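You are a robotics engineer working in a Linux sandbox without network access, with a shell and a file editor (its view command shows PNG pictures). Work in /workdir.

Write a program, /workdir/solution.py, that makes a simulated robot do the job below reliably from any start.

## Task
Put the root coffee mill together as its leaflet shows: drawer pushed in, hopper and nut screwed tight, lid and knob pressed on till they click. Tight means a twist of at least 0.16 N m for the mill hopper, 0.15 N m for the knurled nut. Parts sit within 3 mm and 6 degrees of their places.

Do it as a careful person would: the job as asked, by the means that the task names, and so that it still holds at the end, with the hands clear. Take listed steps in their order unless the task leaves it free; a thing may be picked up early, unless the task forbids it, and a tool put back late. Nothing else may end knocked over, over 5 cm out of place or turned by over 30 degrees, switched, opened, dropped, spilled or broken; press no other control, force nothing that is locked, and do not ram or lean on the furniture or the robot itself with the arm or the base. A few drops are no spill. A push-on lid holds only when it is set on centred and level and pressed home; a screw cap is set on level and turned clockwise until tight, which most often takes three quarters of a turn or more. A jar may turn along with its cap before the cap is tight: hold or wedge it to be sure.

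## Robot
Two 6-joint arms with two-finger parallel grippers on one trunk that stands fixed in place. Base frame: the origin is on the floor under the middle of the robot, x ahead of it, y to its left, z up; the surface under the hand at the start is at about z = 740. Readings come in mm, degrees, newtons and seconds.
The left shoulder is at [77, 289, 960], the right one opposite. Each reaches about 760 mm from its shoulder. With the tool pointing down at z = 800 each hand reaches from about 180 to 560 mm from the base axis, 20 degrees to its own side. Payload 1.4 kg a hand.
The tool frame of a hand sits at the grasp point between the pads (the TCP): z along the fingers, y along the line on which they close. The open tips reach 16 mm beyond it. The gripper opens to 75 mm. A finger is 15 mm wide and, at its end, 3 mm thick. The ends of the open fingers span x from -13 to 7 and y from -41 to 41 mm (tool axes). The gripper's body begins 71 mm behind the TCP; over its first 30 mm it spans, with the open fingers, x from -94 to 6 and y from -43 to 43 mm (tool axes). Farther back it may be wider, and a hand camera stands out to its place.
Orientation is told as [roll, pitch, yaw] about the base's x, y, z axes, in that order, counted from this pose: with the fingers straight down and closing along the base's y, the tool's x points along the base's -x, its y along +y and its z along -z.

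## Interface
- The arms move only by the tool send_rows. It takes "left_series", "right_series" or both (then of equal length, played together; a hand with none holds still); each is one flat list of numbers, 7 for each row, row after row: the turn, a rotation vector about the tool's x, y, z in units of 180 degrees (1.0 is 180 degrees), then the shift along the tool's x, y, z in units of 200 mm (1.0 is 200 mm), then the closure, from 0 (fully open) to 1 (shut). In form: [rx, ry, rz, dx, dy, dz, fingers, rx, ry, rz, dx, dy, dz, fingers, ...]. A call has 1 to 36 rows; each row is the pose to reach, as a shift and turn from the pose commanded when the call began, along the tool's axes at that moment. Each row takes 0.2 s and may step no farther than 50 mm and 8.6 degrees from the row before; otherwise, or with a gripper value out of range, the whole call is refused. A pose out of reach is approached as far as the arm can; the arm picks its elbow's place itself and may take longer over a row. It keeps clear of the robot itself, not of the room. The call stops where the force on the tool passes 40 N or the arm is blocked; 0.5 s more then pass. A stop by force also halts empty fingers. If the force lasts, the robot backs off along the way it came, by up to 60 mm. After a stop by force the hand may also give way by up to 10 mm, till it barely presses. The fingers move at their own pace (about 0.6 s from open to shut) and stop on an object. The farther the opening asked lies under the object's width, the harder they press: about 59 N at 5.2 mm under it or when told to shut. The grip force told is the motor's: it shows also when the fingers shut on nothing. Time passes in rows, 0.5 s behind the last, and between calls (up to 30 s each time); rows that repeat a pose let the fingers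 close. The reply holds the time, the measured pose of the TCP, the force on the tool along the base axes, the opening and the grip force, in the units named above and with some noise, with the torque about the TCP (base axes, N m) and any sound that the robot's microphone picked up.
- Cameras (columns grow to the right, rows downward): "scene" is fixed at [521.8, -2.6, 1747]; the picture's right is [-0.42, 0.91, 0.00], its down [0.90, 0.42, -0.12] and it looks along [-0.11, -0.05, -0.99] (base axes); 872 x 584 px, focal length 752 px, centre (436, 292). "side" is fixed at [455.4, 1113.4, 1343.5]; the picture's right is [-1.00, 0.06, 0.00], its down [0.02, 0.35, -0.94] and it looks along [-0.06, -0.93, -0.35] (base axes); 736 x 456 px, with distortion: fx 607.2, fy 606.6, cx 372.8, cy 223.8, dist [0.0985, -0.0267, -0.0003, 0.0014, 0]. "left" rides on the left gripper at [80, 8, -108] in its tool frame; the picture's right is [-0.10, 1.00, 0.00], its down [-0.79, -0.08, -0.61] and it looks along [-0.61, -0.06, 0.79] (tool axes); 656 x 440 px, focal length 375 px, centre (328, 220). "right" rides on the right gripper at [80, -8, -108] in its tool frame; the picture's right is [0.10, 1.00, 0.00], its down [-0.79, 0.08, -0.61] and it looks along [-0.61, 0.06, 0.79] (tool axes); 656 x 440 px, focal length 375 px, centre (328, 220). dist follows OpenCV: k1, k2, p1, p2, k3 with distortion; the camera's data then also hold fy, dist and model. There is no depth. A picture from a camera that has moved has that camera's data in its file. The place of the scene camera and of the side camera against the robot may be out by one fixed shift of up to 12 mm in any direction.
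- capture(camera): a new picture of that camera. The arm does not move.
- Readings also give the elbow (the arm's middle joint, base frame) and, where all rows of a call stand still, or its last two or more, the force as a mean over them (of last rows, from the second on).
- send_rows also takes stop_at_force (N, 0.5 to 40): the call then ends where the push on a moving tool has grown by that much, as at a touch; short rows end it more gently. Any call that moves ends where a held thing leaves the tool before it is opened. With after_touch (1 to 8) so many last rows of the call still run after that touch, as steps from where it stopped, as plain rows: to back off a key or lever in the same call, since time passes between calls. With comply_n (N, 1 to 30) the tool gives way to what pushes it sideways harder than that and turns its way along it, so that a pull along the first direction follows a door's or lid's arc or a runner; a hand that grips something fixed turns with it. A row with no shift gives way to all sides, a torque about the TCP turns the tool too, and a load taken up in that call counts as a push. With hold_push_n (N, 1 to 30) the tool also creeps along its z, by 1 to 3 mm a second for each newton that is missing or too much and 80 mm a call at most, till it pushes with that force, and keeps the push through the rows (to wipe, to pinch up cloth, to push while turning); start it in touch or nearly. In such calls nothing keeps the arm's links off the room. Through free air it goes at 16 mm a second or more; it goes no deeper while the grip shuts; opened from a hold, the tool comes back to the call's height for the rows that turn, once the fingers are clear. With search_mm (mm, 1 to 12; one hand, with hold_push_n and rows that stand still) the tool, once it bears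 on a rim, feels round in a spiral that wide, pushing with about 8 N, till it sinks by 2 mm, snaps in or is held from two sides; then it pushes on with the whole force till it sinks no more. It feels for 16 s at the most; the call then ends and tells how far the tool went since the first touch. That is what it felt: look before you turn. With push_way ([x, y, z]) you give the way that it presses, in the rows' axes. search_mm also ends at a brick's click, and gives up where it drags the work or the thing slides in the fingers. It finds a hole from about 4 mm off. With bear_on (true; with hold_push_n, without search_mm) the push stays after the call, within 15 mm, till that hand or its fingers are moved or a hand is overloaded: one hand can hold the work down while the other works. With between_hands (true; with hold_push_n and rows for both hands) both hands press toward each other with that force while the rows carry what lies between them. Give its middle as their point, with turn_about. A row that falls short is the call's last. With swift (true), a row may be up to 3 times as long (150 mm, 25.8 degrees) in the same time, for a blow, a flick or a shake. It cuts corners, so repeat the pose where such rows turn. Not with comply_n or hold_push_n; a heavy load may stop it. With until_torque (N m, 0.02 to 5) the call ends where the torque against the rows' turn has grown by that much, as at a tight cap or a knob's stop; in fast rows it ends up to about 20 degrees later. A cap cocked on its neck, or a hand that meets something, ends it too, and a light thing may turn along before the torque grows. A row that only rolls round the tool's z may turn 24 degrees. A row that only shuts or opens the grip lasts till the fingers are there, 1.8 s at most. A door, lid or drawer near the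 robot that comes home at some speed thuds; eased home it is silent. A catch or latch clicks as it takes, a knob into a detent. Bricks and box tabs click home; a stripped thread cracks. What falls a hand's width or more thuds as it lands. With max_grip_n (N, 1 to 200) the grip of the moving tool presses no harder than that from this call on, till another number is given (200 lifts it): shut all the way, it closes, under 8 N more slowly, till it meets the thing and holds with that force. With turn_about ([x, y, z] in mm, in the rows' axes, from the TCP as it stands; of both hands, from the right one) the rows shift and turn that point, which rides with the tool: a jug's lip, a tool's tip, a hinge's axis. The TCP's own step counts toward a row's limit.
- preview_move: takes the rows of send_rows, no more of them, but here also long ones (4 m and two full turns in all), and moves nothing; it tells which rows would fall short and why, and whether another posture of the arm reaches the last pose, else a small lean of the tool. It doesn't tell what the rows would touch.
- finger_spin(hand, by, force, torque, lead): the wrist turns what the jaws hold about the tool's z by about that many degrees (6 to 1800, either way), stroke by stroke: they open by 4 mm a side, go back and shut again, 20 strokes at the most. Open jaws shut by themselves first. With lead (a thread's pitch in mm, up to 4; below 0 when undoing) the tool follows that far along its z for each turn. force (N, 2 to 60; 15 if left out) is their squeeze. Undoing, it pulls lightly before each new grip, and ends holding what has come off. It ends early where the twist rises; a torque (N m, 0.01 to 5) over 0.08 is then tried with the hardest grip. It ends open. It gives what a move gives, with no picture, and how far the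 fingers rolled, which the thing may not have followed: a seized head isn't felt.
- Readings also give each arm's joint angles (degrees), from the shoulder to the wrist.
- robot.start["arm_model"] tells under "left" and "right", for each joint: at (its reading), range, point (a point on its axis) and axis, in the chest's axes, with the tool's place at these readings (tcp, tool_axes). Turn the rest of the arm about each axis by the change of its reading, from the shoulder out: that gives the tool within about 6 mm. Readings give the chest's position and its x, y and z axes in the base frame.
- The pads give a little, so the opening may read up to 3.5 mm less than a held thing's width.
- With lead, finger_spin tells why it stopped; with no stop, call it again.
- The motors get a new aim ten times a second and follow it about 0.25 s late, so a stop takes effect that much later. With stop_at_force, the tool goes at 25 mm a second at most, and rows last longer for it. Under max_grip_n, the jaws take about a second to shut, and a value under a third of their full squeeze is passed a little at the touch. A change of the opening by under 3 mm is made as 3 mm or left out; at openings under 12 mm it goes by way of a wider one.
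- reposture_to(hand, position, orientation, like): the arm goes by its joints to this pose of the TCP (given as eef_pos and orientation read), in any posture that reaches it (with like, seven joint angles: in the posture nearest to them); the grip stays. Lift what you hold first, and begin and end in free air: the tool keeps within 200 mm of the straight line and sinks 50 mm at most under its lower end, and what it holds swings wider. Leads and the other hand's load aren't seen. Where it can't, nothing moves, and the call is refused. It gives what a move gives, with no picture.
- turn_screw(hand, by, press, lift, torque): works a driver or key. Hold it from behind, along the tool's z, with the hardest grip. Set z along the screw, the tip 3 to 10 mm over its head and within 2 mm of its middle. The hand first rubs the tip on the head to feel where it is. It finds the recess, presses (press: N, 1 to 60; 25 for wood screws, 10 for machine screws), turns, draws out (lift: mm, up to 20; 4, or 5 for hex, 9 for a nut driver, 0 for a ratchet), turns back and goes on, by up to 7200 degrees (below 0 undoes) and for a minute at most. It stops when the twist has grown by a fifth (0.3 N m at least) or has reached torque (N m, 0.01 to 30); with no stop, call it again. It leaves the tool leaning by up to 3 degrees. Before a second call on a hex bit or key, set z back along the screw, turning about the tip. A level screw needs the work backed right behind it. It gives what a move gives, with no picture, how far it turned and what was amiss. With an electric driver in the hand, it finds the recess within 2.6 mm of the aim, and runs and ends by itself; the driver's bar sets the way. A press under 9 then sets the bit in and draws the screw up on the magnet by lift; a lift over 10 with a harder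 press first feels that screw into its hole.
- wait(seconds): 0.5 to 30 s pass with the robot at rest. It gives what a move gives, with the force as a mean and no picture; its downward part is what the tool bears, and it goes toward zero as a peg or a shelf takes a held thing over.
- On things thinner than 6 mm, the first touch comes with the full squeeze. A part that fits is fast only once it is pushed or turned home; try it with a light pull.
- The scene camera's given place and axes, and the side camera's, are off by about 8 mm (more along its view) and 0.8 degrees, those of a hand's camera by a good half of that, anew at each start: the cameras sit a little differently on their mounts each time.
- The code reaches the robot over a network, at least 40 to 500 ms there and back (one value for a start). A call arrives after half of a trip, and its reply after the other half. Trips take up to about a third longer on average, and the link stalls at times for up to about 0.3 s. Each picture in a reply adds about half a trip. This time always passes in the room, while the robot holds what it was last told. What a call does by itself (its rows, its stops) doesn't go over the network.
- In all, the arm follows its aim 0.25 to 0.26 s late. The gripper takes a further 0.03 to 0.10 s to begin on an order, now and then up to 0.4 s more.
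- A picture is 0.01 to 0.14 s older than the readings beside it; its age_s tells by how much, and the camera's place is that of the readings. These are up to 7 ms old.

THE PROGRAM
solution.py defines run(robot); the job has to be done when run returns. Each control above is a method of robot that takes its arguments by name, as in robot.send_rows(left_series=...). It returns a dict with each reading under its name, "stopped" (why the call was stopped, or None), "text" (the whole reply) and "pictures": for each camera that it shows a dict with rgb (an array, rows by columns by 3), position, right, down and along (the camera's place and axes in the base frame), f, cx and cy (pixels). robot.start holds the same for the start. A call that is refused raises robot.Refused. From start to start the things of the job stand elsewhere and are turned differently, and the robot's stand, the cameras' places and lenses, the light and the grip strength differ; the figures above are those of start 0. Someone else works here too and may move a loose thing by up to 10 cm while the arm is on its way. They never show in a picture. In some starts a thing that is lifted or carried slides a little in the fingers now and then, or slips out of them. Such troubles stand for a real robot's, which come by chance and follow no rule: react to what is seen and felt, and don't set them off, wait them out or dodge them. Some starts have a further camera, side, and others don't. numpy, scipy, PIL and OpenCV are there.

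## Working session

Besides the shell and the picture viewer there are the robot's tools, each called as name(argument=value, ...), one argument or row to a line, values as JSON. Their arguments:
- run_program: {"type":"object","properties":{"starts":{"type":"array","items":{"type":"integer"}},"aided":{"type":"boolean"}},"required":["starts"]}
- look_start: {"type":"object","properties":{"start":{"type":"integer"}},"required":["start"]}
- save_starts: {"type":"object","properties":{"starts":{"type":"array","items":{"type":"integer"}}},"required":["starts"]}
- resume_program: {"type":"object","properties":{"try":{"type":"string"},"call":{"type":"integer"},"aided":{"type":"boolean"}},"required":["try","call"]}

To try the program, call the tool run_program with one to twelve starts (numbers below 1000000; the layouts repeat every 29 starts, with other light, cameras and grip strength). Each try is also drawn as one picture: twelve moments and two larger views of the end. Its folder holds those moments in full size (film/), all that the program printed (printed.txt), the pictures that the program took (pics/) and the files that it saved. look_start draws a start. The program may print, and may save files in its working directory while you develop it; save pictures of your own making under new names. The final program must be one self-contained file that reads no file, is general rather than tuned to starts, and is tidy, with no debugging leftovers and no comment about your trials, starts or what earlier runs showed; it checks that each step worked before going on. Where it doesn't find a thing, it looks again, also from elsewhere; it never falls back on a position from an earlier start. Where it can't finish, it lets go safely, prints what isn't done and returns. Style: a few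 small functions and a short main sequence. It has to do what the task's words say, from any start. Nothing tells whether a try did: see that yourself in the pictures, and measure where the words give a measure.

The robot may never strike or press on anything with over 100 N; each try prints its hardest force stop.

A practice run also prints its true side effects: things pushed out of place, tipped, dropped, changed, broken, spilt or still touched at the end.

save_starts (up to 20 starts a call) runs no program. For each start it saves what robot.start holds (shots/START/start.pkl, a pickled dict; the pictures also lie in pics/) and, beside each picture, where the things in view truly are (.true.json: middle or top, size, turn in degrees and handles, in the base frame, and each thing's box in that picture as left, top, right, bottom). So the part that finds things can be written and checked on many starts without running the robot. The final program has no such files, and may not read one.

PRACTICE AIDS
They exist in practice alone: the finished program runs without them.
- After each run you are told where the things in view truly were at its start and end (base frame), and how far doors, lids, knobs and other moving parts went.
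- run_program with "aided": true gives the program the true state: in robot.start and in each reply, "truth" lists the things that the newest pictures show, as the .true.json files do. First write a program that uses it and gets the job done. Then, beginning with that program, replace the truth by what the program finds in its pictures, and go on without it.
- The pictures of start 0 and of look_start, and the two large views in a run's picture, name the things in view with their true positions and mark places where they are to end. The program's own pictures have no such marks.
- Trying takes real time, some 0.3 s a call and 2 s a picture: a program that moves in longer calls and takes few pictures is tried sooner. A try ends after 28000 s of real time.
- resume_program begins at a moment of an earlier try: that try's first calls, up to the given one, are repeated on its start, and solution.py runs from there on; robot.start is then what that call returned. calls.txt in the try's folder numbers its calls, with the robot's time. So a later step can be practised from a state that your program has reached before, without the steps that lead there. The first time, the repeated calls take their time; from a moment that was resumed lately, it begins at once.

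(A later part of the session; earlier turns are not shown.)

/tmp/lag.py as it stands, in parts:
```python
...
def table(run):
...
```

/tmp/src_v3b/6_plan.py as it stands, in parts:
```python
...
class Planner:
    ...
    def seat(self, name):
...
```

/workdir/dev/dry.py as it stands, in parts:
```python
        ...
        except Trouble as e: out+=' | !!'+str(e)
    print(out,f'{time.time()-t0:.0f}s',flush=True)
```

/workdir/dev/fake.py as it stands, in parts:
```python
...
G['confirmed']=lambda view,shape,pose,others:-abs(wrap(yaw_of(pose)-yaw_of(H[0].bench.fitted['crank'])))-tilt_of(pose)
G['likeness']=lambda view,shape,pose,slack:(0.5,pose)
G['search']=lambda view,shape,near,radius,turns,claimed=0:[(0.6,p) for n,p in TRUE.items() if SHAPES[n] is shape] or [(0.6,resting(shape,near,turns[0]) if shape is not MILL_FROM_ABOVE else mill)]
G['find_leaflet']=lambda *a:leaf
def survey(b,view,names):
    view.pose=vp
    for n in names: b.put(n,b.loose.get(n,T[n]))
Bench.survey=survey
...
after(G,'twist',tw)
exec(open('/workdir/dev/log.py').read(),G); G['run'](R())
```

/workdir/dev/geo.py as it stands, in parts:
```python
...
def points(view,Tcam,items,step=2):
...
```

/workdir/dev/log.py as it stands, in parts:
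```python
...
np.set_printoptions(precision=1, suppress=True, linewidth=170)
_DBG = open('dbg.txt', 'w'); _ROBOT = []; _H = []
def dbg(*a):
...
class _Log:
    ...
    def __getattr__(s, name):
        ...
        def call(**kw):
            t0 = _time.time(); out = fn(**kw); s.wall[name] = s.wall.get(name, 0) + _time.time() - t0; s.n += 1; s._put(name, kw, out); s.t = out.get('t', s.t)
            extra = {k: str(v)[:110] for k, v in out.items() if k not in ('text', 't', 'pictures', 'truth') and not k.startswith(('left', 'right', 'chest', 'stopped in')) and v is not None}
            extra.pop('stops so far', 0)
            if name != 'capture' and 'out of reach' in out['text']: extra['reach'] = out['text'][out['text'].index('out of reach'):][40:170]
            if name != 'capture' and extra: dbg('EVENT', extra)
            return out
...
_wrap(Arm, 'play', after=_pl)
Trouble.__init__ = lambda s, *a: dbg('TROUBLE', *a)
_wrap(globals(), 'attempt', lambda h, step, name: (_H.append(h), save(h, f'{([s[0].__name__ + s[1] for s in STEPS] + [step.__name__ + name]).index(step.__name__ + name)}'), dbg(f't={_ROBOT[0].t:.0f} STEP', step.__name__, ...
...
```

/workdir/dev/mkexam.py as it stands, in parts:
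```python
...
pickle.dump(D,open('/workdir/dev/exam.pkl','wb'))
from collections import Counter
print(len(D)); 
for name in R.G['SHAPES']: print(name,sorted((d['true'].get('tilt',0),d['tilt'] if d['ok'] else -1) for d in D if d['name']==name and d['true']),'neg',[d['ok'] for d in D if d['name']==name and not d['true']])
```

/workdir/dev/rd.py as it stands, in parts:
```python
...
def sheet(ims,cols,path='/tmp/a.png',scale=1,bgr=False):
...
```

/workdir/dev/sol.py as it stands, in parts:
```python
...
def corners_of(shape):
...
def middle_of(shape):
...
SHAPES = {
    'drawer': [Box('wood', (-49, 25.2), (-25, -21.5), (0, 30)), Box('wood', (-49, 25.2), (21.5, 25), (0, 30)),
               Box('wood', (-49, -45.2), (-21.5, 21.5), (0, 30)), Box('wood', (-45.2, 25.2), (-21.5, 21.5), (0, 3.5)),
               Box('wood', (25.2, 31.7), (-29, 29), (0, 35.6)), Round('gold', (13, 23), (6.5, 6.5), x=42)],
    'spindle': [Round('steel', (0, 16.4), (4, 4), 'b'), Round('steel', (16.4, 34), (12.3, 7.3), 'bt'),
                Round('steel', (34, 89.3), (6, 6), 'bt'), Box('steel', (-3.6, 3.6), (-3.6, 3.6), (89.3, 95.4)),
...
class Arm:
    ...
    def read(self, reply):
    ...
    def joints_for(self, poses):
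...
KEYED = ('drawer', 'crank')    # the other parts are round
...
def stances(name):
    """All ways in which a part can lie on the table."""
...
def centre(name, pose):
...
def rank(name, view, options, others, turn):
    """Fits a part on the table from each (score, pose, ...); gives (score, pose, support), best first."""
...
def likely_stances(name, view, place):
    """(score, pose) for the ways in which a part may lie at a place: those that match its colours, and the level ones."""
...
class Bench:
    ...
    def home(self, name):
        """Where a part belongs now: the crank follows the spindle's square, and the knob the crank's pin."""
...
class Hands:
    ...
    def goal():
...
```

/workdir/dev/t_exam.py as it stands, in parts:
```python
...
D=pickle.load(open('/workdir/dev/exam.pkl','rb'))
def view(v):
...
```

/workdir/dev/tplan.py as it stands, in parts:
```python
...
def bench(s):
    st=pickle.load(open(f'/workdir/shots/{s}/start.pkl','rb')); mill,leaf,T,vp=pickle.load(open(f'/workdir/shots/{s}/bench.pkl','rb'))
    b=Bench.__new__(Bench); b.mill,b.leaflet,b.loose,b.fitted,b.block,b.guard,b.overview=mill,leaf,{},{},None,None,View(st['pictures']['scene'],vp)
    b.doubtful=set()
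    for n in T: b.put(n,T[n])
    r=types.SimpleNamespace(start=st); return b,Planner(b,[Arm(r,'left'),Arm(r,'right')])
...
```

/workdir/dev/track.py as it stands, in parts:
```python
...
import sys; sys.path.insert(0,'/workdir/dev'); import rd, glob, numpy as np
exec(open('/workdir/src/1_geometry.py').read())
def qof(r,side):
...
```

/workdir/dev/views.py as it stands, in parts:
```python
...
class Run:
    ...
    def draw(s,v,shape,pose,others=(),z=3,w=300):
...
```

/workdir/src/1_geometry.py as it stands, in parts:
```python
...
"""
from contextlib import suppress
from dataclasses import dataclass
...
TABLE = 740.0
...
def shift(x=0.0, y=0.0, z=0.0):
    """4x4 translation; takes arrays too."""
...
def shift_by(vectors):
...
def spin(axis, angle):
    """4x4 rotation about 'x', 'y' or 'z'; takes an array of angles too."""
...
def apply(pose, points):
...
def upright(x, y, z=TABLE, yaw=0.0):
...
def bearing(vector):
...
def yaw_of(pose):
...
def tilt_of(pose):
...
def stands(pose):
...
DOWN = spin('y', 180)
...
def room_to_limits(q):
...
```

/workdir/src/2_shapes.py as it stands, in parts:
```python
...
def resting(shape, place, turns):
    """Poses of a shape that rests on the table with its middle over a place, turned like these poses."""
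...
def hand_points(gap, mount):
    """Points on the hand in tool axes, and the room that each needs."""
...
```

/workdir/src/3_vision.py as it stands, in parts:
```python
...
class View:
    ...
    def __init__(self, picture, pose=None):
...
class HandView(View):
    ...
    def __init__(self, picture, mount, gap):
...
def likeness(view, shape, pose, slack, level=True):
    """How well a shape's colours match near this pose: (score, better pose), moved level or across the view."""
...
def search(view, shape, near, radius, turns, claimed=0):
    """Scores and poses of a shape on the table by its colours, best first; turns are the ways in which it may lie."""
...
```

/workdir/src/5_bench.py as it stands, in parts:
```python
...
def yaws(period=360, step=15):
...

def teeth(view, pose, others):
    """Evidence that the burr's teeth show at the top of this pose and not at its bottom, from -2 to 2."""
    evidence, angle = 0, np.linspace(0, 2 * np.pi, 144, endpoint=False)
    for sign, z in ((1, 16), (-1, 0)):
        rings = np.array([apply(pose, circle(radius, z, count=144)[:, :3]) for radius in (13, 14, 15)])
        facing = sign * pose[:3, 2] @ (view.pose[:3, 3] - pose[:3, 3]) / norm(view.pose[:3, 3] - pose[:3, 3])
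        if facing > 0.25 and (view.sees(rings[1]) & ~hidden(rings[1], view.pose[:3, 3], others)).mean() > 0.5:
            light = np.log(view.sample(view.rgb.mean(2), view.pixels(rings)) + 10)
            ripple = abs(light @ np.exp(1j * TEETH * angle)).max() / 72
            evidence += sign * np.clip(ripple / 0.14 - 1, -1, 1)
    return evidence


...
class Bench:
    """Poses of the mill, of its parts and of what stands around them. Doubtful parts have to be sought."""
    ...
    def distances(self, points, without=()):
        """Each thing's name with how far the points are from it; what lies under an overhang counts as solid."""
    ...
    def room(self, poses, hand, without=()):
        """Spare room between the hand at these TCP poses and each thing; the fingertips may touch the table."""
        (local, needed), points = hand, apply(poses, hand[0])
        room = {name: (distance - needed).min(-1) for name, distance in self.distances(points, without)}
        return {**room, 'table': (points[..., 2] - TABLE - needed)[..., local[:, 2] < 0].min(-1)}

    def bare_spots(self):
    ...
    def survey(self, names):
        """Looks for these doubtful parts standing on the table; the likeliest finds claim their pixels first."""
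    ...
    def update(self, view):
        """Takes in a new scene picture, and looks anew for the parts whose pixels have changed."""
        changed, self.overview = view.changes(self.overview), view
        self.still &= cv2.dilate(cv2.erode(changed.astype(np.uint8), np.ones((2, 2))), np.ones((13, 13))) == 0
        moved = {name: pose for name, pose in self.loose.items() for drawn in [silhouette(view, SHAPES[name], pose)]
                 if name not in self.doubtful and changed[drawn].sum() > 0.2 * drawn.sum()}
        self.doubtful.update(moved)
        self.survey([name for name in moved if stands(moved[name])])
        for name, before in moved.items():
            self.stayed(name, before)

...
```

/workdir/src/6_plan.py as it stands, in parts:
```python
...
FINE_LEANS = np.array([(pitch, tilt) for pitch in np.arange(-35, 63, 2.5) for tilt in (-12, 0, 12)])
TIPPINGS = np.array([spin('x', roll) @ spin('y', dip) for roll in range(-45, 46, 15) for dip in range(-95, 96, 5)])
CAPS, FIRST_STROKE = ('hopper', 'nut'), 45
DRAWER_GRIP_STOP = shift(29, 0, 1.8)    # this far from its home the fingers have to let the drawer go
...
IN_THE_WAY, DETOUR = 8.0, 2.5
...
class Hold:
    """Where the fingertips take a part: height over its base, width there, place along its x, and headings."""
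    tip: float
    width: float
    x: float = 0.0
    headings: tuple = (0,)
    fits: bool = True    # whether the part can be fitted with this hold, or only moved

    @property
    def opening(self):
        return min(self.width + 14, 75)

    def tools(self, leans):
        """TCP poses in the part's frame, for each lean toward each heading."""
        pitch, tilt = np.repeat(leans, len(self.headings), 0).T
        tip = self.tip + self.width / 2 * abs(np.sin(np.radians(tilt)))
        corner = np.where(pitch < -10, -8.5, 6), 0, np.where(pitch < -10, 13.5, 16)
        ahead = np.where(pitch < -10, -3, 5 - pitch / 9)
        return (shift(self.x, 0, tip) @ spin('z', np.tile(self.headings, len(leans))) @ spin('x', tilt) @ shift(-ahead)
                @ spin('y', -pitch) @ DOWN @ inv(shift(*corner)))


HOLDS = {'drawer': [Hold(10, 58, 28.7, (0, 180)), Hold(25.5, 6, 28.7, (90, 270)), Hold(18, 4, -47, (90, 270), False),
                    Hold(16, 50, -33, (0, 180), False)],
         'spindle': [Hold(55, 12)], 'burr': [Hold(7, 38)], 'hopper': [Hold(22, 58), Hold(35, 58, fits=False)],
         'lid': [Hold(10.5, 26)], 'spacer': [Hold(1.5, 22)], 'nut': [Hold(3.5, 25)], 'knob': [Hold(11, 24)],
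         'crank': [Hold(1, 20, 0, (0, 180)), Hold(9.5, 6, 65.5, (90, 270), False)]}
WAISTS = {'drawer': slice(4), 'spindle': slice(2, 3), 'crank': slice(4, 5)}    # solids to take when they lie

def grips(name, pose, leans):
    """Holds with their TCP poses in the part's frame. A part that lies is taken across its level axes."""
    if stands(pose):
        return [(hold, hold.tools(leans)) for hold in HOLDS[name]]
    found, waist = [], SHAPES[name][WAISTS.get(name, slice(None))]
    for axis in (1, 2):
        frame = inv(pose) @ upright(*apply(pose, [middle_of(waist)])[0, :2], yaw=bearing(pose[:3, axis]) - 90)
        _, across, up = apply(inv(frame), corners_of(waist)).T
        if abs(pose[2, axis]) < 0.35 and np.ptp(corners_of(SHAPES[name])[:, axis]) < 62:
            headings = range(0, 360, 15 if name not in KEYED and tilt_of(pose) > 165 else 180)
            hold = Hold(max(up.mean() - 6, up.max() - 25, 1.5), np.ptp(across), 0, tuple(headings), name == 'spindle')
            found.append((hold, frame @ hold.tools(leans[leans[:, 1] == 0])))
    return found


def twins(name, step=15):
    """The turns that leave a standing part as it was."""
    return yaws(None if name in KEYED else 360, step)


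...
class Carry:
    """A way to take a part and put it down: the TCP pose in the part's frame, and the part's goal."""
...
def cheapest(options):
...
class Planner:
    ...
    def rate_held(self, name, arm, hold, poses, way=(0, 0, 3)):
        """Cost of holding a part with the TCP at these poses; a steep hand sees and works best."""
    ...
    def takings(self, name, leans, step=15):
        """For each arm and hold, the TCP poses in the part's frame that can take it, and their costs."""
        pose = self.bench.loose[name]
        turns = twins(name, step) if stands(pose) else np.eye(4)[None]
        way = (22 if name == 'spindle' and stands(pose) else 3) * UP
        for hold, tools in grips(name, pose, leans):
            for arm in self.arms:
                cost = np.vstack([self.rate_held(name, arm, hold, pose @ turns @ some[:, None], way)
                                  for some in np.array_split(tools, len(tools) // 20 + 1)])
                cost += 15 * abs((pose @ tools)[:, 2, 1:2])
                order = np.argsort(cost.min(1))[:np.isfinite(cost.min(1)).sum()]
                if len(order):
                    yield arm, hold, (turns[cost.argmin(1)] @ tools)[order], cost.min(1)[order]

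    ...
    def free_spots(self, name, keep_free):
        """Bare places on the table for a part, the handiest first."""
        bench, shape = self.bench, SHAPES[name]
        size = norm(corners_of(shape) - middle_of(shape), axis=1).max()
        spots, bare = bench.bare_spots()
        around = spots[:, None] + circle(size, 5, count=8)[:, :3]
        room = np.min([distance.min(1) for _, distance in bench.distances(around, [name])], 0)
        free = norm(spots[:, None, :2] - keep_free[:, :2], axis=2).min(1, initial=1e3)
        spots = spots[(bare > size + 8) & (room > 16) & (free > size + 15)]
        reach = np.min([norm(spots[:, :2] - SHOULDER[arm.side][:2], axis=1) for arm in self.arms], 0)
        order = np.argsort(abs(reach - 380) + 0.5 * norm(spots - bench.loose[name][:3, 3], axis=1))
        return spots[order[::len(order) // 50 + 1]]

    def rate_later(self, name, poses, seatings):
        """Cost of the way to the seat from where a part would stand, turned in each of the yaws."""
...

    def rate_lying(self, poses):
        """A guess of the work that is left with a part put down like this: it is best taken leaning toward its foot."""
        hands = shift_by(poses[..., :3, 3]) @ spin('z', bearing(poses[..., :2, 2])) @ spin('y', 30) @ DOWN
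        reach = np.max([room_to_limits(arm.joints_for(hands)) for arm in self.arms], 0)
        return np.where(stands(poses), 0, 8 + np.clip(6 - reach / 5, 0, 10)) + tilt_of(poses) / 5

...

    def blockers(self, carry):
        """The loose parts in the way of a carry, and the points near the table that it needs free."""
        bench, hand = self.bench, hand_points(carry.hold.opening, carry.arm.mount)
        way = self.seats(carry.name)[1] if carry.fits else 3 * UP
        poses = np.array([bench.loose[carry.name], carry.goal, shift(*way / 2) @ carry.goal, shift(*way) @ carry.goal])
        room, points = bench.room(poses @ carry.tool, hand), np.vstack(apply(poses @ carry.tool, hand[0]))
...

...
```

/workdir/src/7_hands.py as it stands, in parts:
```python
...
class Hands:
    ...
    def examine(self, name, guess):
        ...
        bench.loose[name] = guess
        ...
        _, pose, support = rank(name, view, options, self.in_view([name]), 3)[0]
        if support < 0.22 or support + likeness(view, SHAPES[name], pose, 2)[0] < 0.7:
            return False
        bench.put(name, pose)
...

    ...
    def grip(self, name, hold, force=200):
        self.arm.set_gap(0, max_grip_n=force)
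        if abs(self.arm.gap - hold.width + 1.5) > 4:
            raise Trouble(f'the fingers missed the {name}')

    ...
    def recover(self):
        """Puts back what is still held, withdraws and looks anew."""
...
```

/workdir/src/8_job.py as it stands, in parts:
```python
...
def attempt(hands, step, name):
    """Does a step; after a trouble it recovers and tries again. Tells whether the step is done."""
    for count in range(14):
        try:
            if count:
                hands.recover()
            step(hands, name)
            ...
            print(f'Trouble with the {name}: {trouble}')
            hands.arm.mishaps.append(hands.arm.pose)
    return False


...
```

View /tmp/a.png

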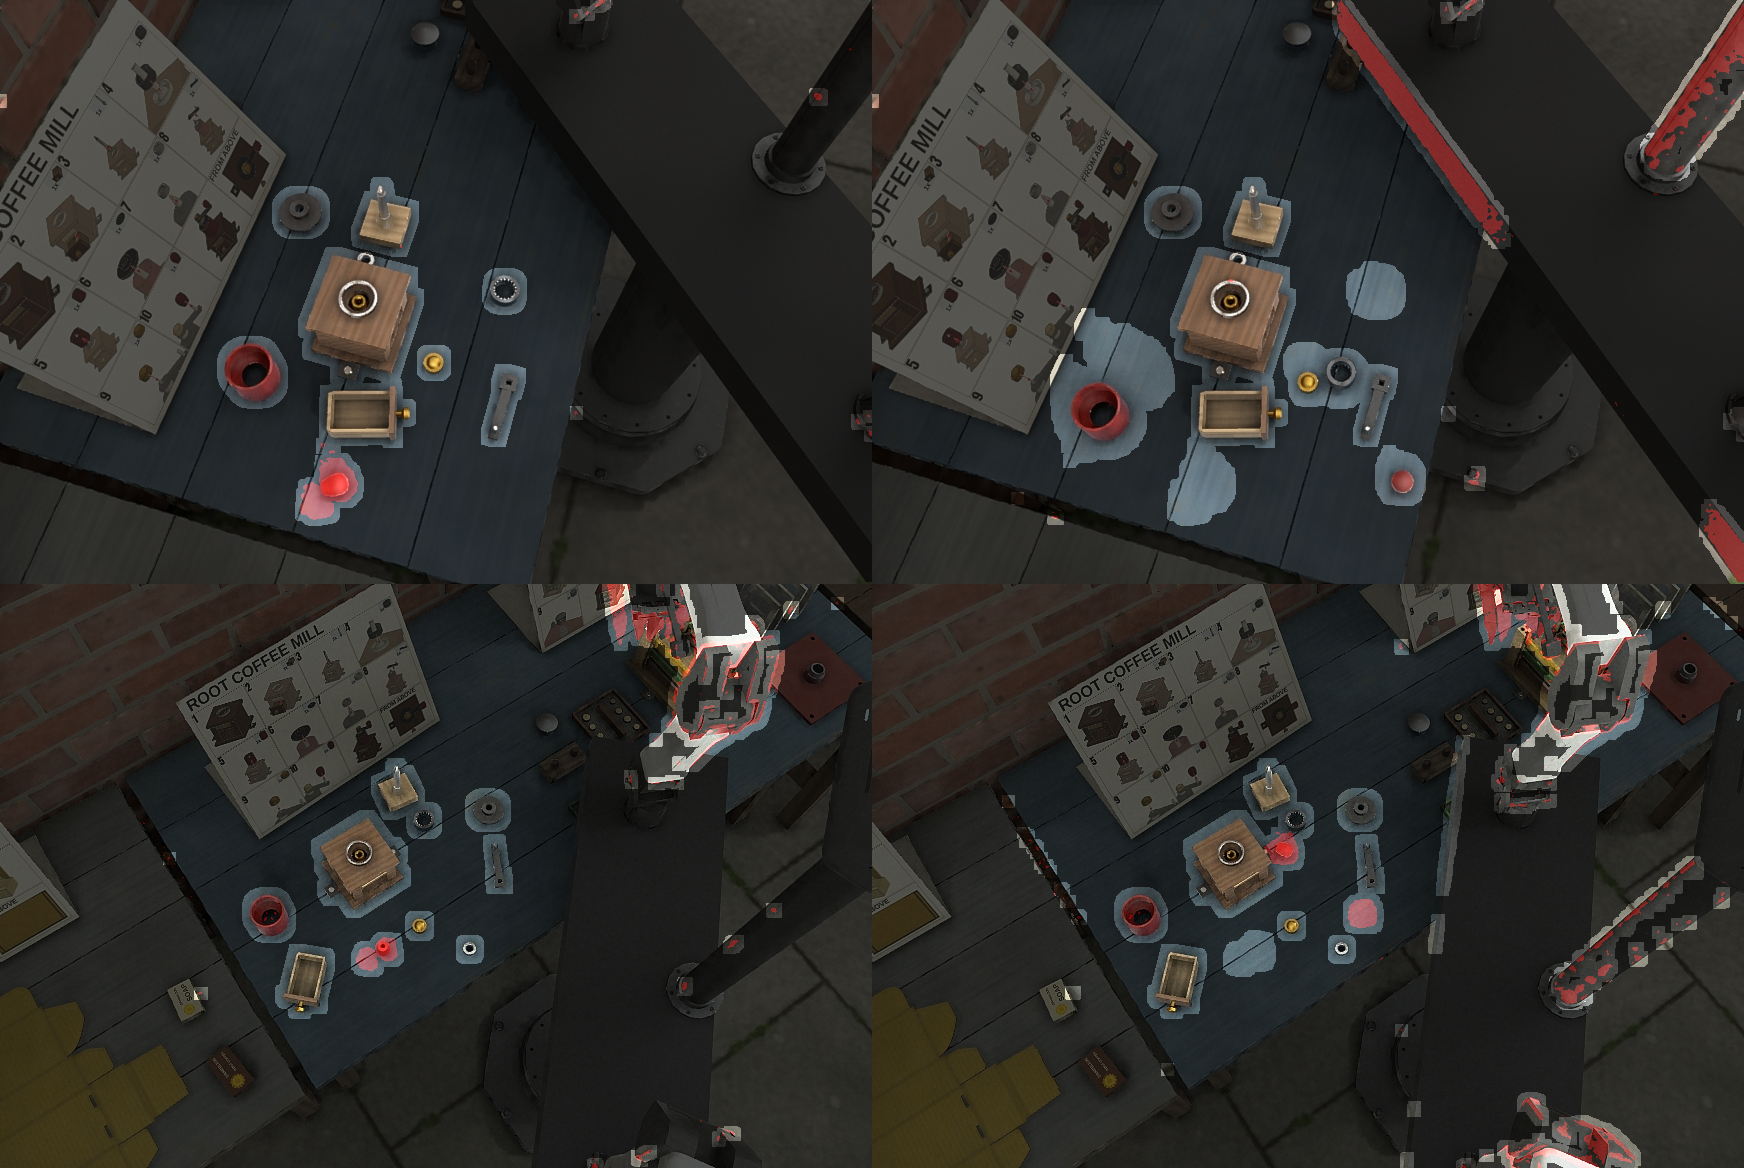

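```bash
cd /workdir/dev; python3 - <<'E'
from t_exam import *
ims=[]
for i in (57,140):
    d=D[i]; name='crank'; v1,v2=map(view,d['views']); o1,o2=map(others,d['views'])
    f=search(v1,SHAPES[name],d['got'],25,stances(name))
    r1=rank(name,v1,likely_stances(name,v1,centre(name,f[0][1])),o1,9)[:10]; r=rank(name,v2,r1,o2,3)
    for w,q in ((v1,r1),(v2,r)):
        print(i,[(round(s),round(tilt_of(p)),round(yaw_of(p)),round(u,2),round(likeness(w,SHAPES[name],p,2)[0],2)) for s,p,u in q[:6]], centre(name,q[0][1]).round())
        ims+=[draw(w,SHAPES[name],q[0][1],z=1.4,w=330)]
rd.sheet(ims,4)
E
```

```text
57 [(39, 2, 18, np.float64(0.33), 0.59), (37, 173, 20, np.float64(0.35), 0.53), (18, 123, 15, np.float64(0.28), 0.53), (17, 88, 20, np.float64(0.28), 0.43), (12, 55, 18, np.float64(0.26), 0.51), (4, 72, -162, np.float64(0.23), 0.34)] [ 396. -388.  754.]
57 [(75, 4, 20, np.float64(0.32), 0.6), (63, 171, 20, np.float64(0.31), 0.57), (31, 14, 19, np.float64(0.33), 0.58), (25, 49, 20, np.float64(0.27), 0.54), (11, 90, 21, np.float64(0.2), 0.34), (10, 21, -160, np.float64(0.24), 0.45)] [ 386. -395.  754.]
140 [(54, 86, 145, np.float64(0.39), 0.59), (52, 9, 148, np.float64(0.36), 0.46), (48, 82, 144, np.float64(0.36), 0.25), (45, 86, 146, np.float64(0.36), 0.61), (43, 160, 144, np.float64(0.37), 0.4), (39, 153, 143, np.float64(0.35), 0.38)] [389. 247. 763.]
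140 [(70, 9, 145, np.float64(0.27), 0.52), (66, 162, 153, np.float64(0.3), 0.42), (56, 82, 149, np.float64(0.23), 0.48), (41, 83, 145, np.float64(0.21), 0.47), (34, 12, 149, np.float64(0.21), 0.47), (31, 79, 140, np.float64(0.17), 0.29)] [396. 232. 757.]
```

View /tmp/a.png

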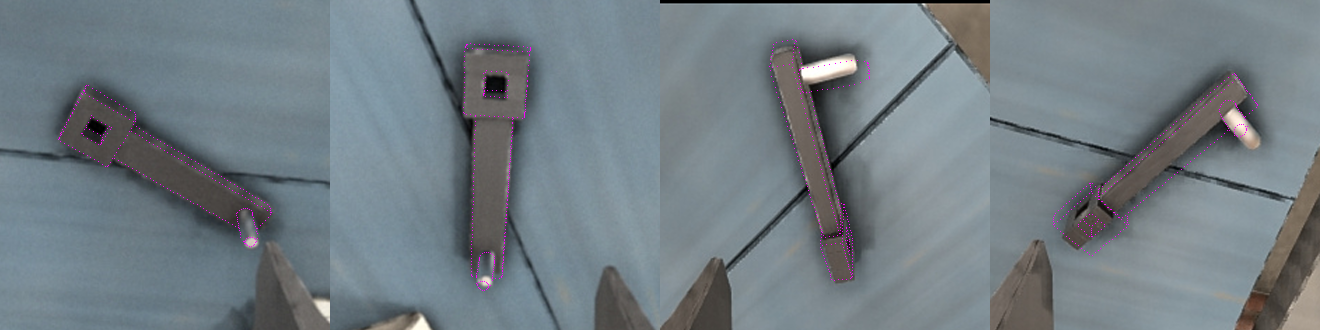

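```bash
cd /workdir; dev/sum.sh 036_start3 hopper 16 "EXAM \(burr\|nut\|knob\)"; echo; dev/sum.sh 036_start12 hopper 14;echo;  dev/sum.sh 036_start26 drawer 18 "spacer"; echo; dev/sum.sh 036_start27 drawer 18
```

```text
[566] t=1798 STEP hopper
[566] CARRY hopper right pitch 45 45 cost 4 tip 22 SEAT
[587] DROP hopper 92 tilt 27 [675 -17 858]
[601] EXAM hopper True [808 -50 765 ] -> [781 -64 767] tilt 175 T 803 -47 765 16 180
[601] TROUBLE there is no way to take the hopper
[613] EXAM hopper True [808 -50 765 ] -> [795 -44 765] tilt 179
[613] TROUBLE there is no way to take the hopper
[625] EXAM hopper True [803 -46 776] -> [789 -39 765] tilt 179
[625] TROUBLE there is no way to take the hopper
[637] EXAM hopper True [803 -46 776] -> [794 -46 767] tilt 174
[637] TROUBLE there is no way to take the hopper
[642] t=2056 STEP lid


[448] t=2013 STEP hopper
[448] CARRY hopper left pitch 38 38 cost 2 tip 22 SEAT
[459] DROP hopper 83 tilt 34 [323 165 848]
[473] EXAM burr True [677 131 748 ] -> [676 132 748 ] tilt 0 T 668 131 748 62 0
[480] EXAM hopper False [335 158 776] T -365 -3079 32 85 90
[498] TROUBLE the hopper was not found
[523] TROUBLE the hopper was not found
[548] TROUBLE the hopper was not found
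[572] TROUBLE the hopper was not found
[577] t=2449 STEP lid


[670] t=2330 STEP drawer
[670] CARRY burr left pitch 10 10 cost 4 tip 7 ( ([290, 42 ]), 0)
[688] CARRY lid right pitch 0 0 cost 3 tip 10 ( ([434, -318 ]), 0)
[708] CARRY nut left pitch 18 18 cost 4 tip 4 ( ([266, -6 ]), 0)
[725] CARRY drawer left pitch 30 30 cost 1 tip 10 SEAT
[736] DROP drawer 120 tilt 58 [560 1 917]
[750] EXAM drawer True [628 -44 757] -> [629 -45 756] tilt 176 T 647 -47 756 122 175
[759] EXAM hopper True [681 -79 776] -> [681 -74 765 ] tilt 0 T 698 -79 765 53 0
[769] TROUBLE the right hand cannot look there
[781] EXAM drawer True [628 -43 757] -> [630 -44 756] tilt 177 T 647 -47 756 122 175
[790] EXAM hopper True [681 -79 776] -> [683 -73 765 ] tilt 0 T 698 -79 765 53 0
[799] TROUBLE there is no way to take the drawer
[811] EXAM drawer True [628 -44 757] -> [631 -44 756] tilt 177 T 647 -47 756 122 175
[820] EXAM hopper True [680 -79 776] -> [682 -72 765 ] tilt 0 T 698 -79 765 53 0
[839] TROUBLE there is no way to take the drawer
[851] EXAM drawer True [628 -43 757] -> [630 -46 755] tilt 176 T 647 -47 756 122 175
[860] EXAM hopper True [680 -79 776] -> [677 -81 765 ] tilt 0 T 698 -79 765 53 0


[561] t=1852 STEP drawer
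[561] CARRY crank right pitch 3 3 cost 3 tip 1 ( ([357, -244]), 0)
[575] CARRY drawer right pitch 0 0 cost 0 tip 26 SEAT
[586] DROP drawer 74 tilt 36 [333 -123 845]
[599] EXAM drawer True [368 -176 757] -> [369 -172 757] tilt 180 T 367 -186 758 53 180
[599] CARRY drawer right pitch 55 -35 cost 39 tip 18 ( ([268, -451]), 90)
[628] EXAM drawer True [260 -470 788] -> [257 -465 789] tilt 89 T 256 -479 789 120 90
[628] CARRY drawer right pitch 50 -35 cost 9 tip 50 ( ([253, -147 ]), 4)
[636] TROUBLE the fingers missed the drawer
[647] EXAM drawer True [260 -472 788] -> [255 -465 789 ] tilt 90
[647] CARRY drawer right pitch -35 45 cost 8 tip 50 ( ([394, -459 ]), 10)
[656] TROUBLE the fingers missed the drawer
[666] EXAM drawer True [260 -468 788] -> [255 -464 789] tilt 89 T 255 -477 789 119 90
[666] CARRY drawer right pitch 35 -35 cost 11 tip 50 ( ([259 , -174]), 19)
[674] TROUBLE the fingers missed the drawer
[686] EXAM burr True [488 70 748 ] -> [492 67 748 ] tilt 0 T 486 53 748 -43 0
[694] EXAM drawer True [258 -468 788] -> [254 -463 789] tilt 89 T 254 -476 789 119 90
```

```bash
cd /workdir; cat > /tmp/p.py <<'E'
import sys; sys.path.insert(0,'/tmp'); from e import sub
V='/workdir/src/3_vision.py'; B='/workdir/src/5_bench.py'; H='/workdir/src/7_hands.py'; S='/workdir/src/2_shapes.py'; P='/workdir/src/6_plan.py'; J='/workdir/src/8_job.py'
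sub(B,"np.ones((2, 2))), np.ones((13, 13)))","np.ones((3, 3))), np.ones((13, 13)))")
sub(H,"        if abs(self.arm.gap - hold.width + 1.5) > 4:\n","        if not -5.5 < self.arm.gap - hold.width < (2.5 if hold.fits else 9):\n")
sub(H,'''        if support < 0.22 or support + likeness(view, SHAPES[name], pose, 2)[0] < 0.7:
''','''        colours = likeness(view, SHAPES[name], pose, 2)[0]
        if support < 0.22 or colours < 0.3 or support + colours < 0.7:
''')
s=open(P).read(); i=s.index('    def rate_lying('); j=s.index('    def blockers(')
s=s[:i]+'''    def rate_lying(self, name, poses):
        """A guess of the work that is left with a part let go like this: it is best taken leaning toward its foot."""
        hands = shift_by(poses[..., :3, 3]) @ spin('z', bearing(poses[..., :2, 2])) @ spin('y', 30) @ DOWN
        reach, tilt = np.max([room_to_limits(arm.joints_for(hands)) for arm in self.arms], 0), tilt_of(poses)
        return (tilt > TOPPLING.get(name, 25)) * (8 + np.clip(6 - reach / 5, 0, 10)) + (tilt > 96) * 10 + tilt / 5

    def tipped(self, name, arm, hold, tools):
        """For each grip, the turns in which the hand can let a part go, as it lies or nearer upright, and how far it falls."""
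        pose = self.bench.loose[name]
        if stands(pose):
            return np.tile(np.eye(4), (len(tools), 1, 1, 1)), np.zeros((len(tools), 1))
        turns = TIPPINGS @ (spin('z', 90 - bearing((pose @ tools)[:, :2, 1])) @ pose)[:, None]
        hands = resting(SHAPES[name], (0, 0), turns) @ tools[:, None]
        pitch = np.degrees(np.arctan2(-hands[..., 2, 0], -hands[..., 2, 2]))
        falls = np.maximum(3 - table_room(hands, hand_points(hold.opening, arm.mount)), 0) * (tilt_of(TIPPINGS) > 1)
        cost = tilt_of(turns) + np.degrees(np.arcsin(abs(TIPPINGS[:, 2, 1]))) / 2 + falls / 2
        picks = [(cost + 999 * ((pitch < low) | (pitch > high) | (falls > most))).argmin(1) for low, high, most in RELEASES]
        picks = np.c_[(np.full(len(tools), tilt_of(TIPPINGS).argmin()), *picks * (name != 'spindle'))]
        return tuple(options[np.arange(len(tools))[:, None], picks] for options in (turns, falls))

    def aside(self, name, keep_free):
        """The best carry to a bare spot, counting the later way from there to the seat."""
        shape, lies, best, takings = SHAPES[name], not stands(self.bench.loose[name]), Carry(), []
        for arm, hold, tools, cost in self.takings(name, FINE_LEANS, 4):
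            some = slice(None, None, len(tools) // 16 + 1) if lies else slice(12)
            takings.append((arm, hold, tools[some], cost[some], *self.tipped(name, arm, hold, tools[some])))
        seatings = [] if lies else self.seatings(name)
        for count, spot in enumerate(self.free_spots(name, keep_free) if takings else ()):
            later = 0 if lies else self.rate_later(name, resting(shape, spot, yaws()), seatings)
            for arm, hold, tools, taking, turns, falls in takings:
                goals = shift(z=falls[..., None]) @ resting(shape, spot, yaws() @ turns[:, :, None])
                cost = (taking[:, None, None] + self.rate_held(name, arm, hold, goals @ tools[:, None, None])
                        + DETOUR + later + lies * self.rate_lying(name, goals) + falls[..., None] / 6)
                k = np.unravel_index(cost.argmin(), cost.shape)
                best = cheapest([best, Carry(cost[k], name, arm, hold, tools[k[0]], goals[k])])
            if count > 10 and best.cost < count:
                break
        return best

'''+s[j:]
open(P,'w').write(s)
sub(P,'''TIPPINGS = np.array([spin('x', roll) @ spin('y', dip) for roll in range(-45, 46, 15) for dip in range(-95, 96, 5)])
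''','''TIPPINGS = np.array([spin('x', roll) @ spin('y', dip) for roll in range(-45, 46, 15) for dip in range(-115, 116, 5)])
RELEASES = (-64, 66, 18), (-54, 60, 9), (-36, 60, 1), (-26, 46, 1), (-16, 36, 1)    # the hand's pitch from, to; fall
TOPPLING = {'lid': 76, 'burr': 52, 'spacer': 52, 'nut': 48, 'drawer': 45, 'hopper': 40}    # tilts from which parts fall upright
''')
sub(P,"        spots = spots[(bare > size + 8) & (room > 16) & (free > size + 15)]\n","""        margin = 8 if stands(bench.loose[name]) else 28
        spots = spots[(bare > size + margin) & (room > margin + 8) & (free > size + 15)]
""")
sub(B,'''        """Spare room between the hand at these TCP poses and each thing; the fingertips may touch the table."""
        (local, needed), points = hand, apply(poses, hand[0])
        room = {name: (distance - needed).min(-1) for name, distance in self.distances(points, without)}
        return {**room, 'table': (points[..., 2] - TABLE - needed)[..., local[:, 2] < 0].min(-1)}
''','''        """Spare room between the hand at these TCP poses and each thing."""
        room = {name: (distance - hand[1]).min(-1) for name, distance in self.distances(apply(poses, hand[0]), without)}
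        return {**room, 'table': table_room(poses, hand)}
''')
sub(B,'''def teeth(view''','''def table_room(poses, hand):
    """Spare room under the hand at these TCP poses; the fingertips may touch the table."""
    local, needed = hand
    return (poses[..., 2, :3] @ local.T + poses[..., 2, 3:] - TABLE - needed)[..., local[:, 2] < 0].min(-1)


def teeth(view''')
sub(J,'''    for count in range(14):
        try:
            if count:
                hands.recover()''','''    troubles = Counter()
    while sum(troubles.values()) < 14 and max(troubles.values(), default=0) < 5:
        try:
            if troubles:
                hands.recover()''')
sub(J,'''            hands.arm.mishaps.append(hands.arm.pose)
''','''            troubles[str(trouble)] += 1
            hands.arm.mishaps.append(hands.arm.pose)
''')
sub('/workdir/src/1_geometry.py','from contextlib','from collections import Counter\nfrom contextlib')
L='/workdir/dev/log.py'
sub(L,"Trouble.__init__ = lambda s, *a: dbg('TROUBLE', *a)","Trouble.__init__ = lambda s, *a: (Exception.__init__(s, *a), dbg('TROUBLE', *a))[0]")
sub(L,"            extra = {k:","            if s.t > _CAP[0]: raise RuntimeError('time cap')\n            extra = {k:")
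sub(L,"_DBG = open(","_CAP = [3800]; _DBG = open(")
sub('/workdir/dev/fake.py','''def survey(b,view,names):
    view.pose=vp
''','''def survey(b,names):
''')
sub('/workdir/dev/fake.py',"G['likeness']=lambda view,shape,pose,slack:","G['teeth']=lambda *a:0; Bench.has_changed=lambda *a:True\nG['likeness']=lambda view,shape,pose,slack,level=True:")
sub('/workdir/dev/tplan.py',"    b.doubtful=set()","    b.doubtful=set()")
E
python3 /tmp/p.py; dev/build.sh dev/log.py; cd dev; export OMP_NUM_THREADS=1
(timeout 500 python3 fake.py 0 lid:0:180 burr:0:90 2>&1 | tail -8; grep "CARRY\|TROUBLE\|END" /tmp/fake/dbg.txt | cut -c1-120)
```

```text
Trouble with the drawer: the right arm did not arrive: left the tool
Trouble with the burr: the right arm did not arrive: left the tool
Trouble with the burr: there is no way to take the burr
Trouble with the burr: there is no way to take the burr
Trouble with the burr: there is no way to take the burr
Trouble with the burr: there is no way to take the burr
Trouble with the burr: there is no way to take the burr
Not done: burr, hopper, lid, spacer, crank, nut, knob
[17] CARRY lid right pitch 0 0 cost 3.5 tip 10 ('aside', array([284.2, -55.6]), 0)
[27] TROUBLE the right arm did not arrive: left the tool
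[40] CARRY lid right pitch 45 -50 cost 35.8 tip 4 ('aside', array([ 281.9, -424.2]), 85)
[62] CARRY drawer left pitch 30 30 cost 1.7 tip 10 SEAT
[94] CARRY spindle right pitch 15 15 cost 0.7 tip 55 SEAT
[123] CARRY burr right pitch 23 23 cost 8.0 tip 7 SEAT
[137] TROUBLE the right arm did not arrive: left the tool
[150] TROUBLE there is no way to take the burr
[155] TROUBLE there is no way to take the burr
[159] TROUBLE there is no way to take the burr
[163] TROUBLE there is no way to take the burr
[167] TROUBLE there is no way to take the burr
[167] t=433 END cpu 35 wall 35
```

```bash
cd /workdir; cat > /tmp/p.py <<'E'
import sys; sys.path.insert(0,'/tmp'); from e import sub
P='/workdir/src/6_plan.py'
s=open(P).read(); i=s.index('def grips('); j=s.index('def twins(')
s=s[:i]+'''def grips(name, pose, leans):
    """Holds with their TCP poses in the part's frame. A part that lies is taken across its level axes, or a bit askew."""
    if stands(pose):
        return [(hold, hold.tools(leans)) for hold in HOLDS[name]]
    found, waist = [], SHAPES[name][WAISTS.get(name, slice(None))]
    on_its_head = name not in KEYED and tilt_of(pose) > 165
    for axis, skew in product((1, 2), (0,) if on_its_head else (0, 22)):
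        frame = inv(pose) @ upright(*apply(pose, [middle_of(waist)])[0, :2], yaw=bearing(pose[:3, axis]) - 90)
        _, across, up = apply(inv(frame), corners_of(waist)).T
        if abs(pose[2, axis]) < 0.35 and np.ptp(corners_of(SHAPES[name])[:, axis]) < 62:
            headings = tuple(range(0, 360, 15) if on_its_head else {-skew, skew, 180 - skew, 180 + skew})
            tip = max(up.mean() - 6, up.max() - 25, 1.5)
            hold = Hold(tip, np.ptp(across), 0, headings, name == 'spindle' and not skew, skew / 3)
            found.append((hold, frame @ hold.tools(leans[leans[:, 1] == 0])))
    return found


'''+s[j:]
open(P,'w').write(s)
sub(P,'''or only moved
''','''or only moved
    cost: float = 0.0
''')
sub(P,"cost += 15 * abs((pose @ tools)[:, 2, 1:2])","cost += hold.cost + 15 * abs((pose @ tools)[:, 2, 1:2])")
E
python3 /tmp/p.py; dev/build.sh dev/log.py; cd dev; export OMP_NUM_THREADS=1; cat > t_right.py <<'E'
"""t_right.py start part:dip..: the planner's way to right a part at random places"""
from tplan import *
pit=lambda T:np.degrees(np.arctan2(-T[2,0],-T[2,2]))
s=int(sys.argv[1]); rnd=np.random.default_rng(s)
for a in sys.argv[2:]:
    n,dip=a.split(':'); b,P=bench(s); k=list(SHAPES).index(n)
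    for m in list(SHAPES)[:k]: del b.loose[m]; b.fitted[m]=b.home(m)
    p0=b.loose[n][:2,3]
    for t in range(3):
        b.loose[n]=resting(SHAPES[n],p0+rnd.normal(0,15,2),spin('z',rnd.uniform(0,360))@spin('y',float(dip))); t0=time.time()
        c=P.aside(n,np.zeros((0,3)))
        if c.cost==np.inf: print(a,b.loose[n][:2,3].round(),'NONE'); continue
        print(a,b.loose[n][:2,3].round(),c.arm.side,f'pitch {pit(b.loose[n]@c.tool):.0f}>{pit(c.goal@c.tool):.0f} tilt {tilt_of(c.goal):.0f} fall {apply(c.goal,corners_of(SHAPES[n]))[:,2].min()-TABLE:.0f} skew {c.hold.cost:.0f} tip {c.hold.tip:.0f} cost {c.cost:.0f}',c.goal[:2,3].round(),f'{time.time()-t0:.0f}s',flush=True)
E
python3 t_right.py 0 lid:180 burr:90 nut:180 & python3 t_right.py 3 lid:180 burr:180 hopper:90 knob:180 >/tmp/o; wait; cat /tmp/o
```

```text
lid:180 [405. -64.] right pitch -32>53 tilt 95 fall 0 skew 0 tip 4 cost 35 [ 325. -420.] 9s
lid:180 [405. -70.] right pitch -30>55 tilt 95 fall 0 skew 0 tip 4 cost 36 [ 325. -420.] 8s
lid:180 [423. -48.] left pitch 50>-55 tilt 75 fall 16 skew 0 tip 4 cost 32 [572.  25.] 9s
burr:90 [ 570. -127.] right pitch 15>55 tilt 50 fall 5 skew 0 tip 13 cost 21 [ 446. -249.] 9s
burr:90 [ 563. -113.] right pitch 13>42 tilt 38 fall 0 skew 7 tip 13 cost 59 [ 426. -435.] 1s
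burr:90 [ 594. -124.] right pitch 18>-32 tilt 40 fall 0 skew 0 tip 13 cost 18 [ 333. -421.] 5s
nut:180 [ 286. -110.] left pitch 45>-40 tilt 95 fall 3 skew 0 tip 2 cost 35 [267. -27.] 19s
nut:180 [ 300. -136.] right pitch -35>50 tilt 95 fall 2 skew 0 tip 2 cost 35 [326. -38.] 19s
nut:180 [ 294. -125.] left pitch 43>-42 tilt 95 fall 8 skew 0 tip 2 cost 36 [267. -27.] 19s
lid:180 [ 354. -347.] right pitch -35>55 tilt 90 fall 0 skew 0 tip 4 cost 34 [384.  22.] 5s
lid:180 [ 314. -316.] left pitch 50>-55 tilt 75 fall 16 skew 0 tip 4 cost 30 [395.  36.] 6s
lid:180 [ 293. -312.] left pitch 50>-55 tilt 75 fall 16 skew 0 tip 4 cost 29 [395.  36.] 7s
burr:180 [ 487. -261.] right pitch 48>-42 tilt 90 fall 1 skew 0 tip 2 cost 36 [278. -96.] 13s
burr:180 [ 433. -274.] right pitch 43>-42 tilt 95 fall 1 skew 0 tip 2 cost 35 [278. -96.] 14s
burr:180 [ 431. -257.] right pitch 48>-42 tilt 90 fall 1 skew 0 tip 2 cost 35 [278. -96.] 16s
hopper:90 [655. -28.] right pitch 53>58 tilt 85 fall 0 skew 0 tip 33 cost 35 [ 367. -165.] 1s
hopper:90 [699. -40.] left pitch 60>-30 tilt 7 fall -0 skew 7 tip 33 cost 19 [ 366. -137.] 1s
hopper:90 [688. -21.] left pitch 53>-37 tilt 0 fall 0 skew 0 tip 33 cost 10 [ 367. -140.] 2s
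knob:180 [478.   8.] right pitch 43>-42 tilt 95 fall 8 skew 0 tip 6 cost 36 [ 283. -123.] 19s
knob:180 [469.   8.] left pitch 50>-35 tilt 95 fall 0 skew 0 tip 6 cost 35 [380.  18.] 18s
knob:180 [491.  13.] right pitch 50>-35 tilt 95 fall 0 skew 0 tip 6 cost 34 [ 237. -136.] 16s
```

```bash
cd /workdir; cat > /tmp/p.py <<'E'
import sys; sys.path.insert(0,'/tmp'); from e import sub
P='/workdir/src/6_plan.py'
sub(P,"        return (tilt > TOPPLING.get(name, 25)) * (8 + np.clip(6 - reach / 5, 0, 10)) + (tilt > 96) * 10 + tilt / 5\n",
"        lying = (tilt > TOPPLING.get(name, 25)) * (8 + np.clip(6 - reach / 5, 0, 10))\n        return lying + np.interp(tilt, (0, 86, 98, 180), (0, 17, 32, 48))\n")
E
python3 /tmp/p.py; dev/build.sh dev/log.py; cd dev; export OMP_NUM_THREADS=1
(timeout 560 python3 fake.py 0 lid:0:180 burr:0:90 2>&1 | tail -8; grep "CARRY\|TROUBLE\|END" /tmp/fake/dbg.txt | cut -c1-120) & python3 dry.py 10 26 19 17; wait
```

```text
10 427,321,180 | dir -15 | knob l8 c1 e69 13s
26 494,-111,135 | nut~ r13 c4 e74 | dir -60 | knob l38 c3 e52 24s
19 527,320,180 | lid~ l5 c3 e114 | dir -45 | knob l15 c0 e79 11s
Trouble with the drawer: the right arm did not arrive: left the tool
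Trouble with the burr: the right arm did not arrive: left the tool
The mill is put together.
[17] CARRY lid right pitch 0 0 cost 3.5 tip 10 ('aside', array([284.2, -55.6]), 0)
[27] TROUBLE the right arm did not arrive: left the tool
[40] CARRY lid right pitch 45 -50 cost 35.6 tip 4 ('aside', array([ 281.9, -424.2]), 85)
[62] CARRY drawer left pitch 30 30 cost 1.7 tip 10 SEAT
[94] CARRY spindle right pitch 15 15 cost 0.7 tip 55 SEAT
[123] CARRY burr right pitch 23 23 cost 8.0 tip 7 SEAT
[137] TROUBLE the right arm did not arrive: left the tool
[150] CARRY burr right pitch 28 53 cost 24.6 tip 13 ('aside', array([495.3, 182.9]), 40)
[173] CARRY burr left pitch 45 45 cost 4.5 tip 7 SEAT
[200] CARRY hopper right pitch 45 45 cost 4.8 tip 22 SEAT
[244] CARRY lid right pitch 23 23 cost 1.1 tip 10 SEAT
[280] CARRY spacer right pitch 23 23 cost 1.0 tip 2 SEAT
[315] CARRY crank right pitch 15 15 cost 3.3 tip 1 SEAT
[342] CARRY nut right pitch 23 23 cost 1.5 tip 4 SEAT
[422] CARRY knob left pitch 30 30 cost 2.2 tip 11 SEAT
[465] t=1128 END cpu 62 wall 62
17 427,419,180 | lid~ l0 c3 e83 | spac~ l3 c3 e97 | dir 0 | knob l15 c1 e55 21s
```

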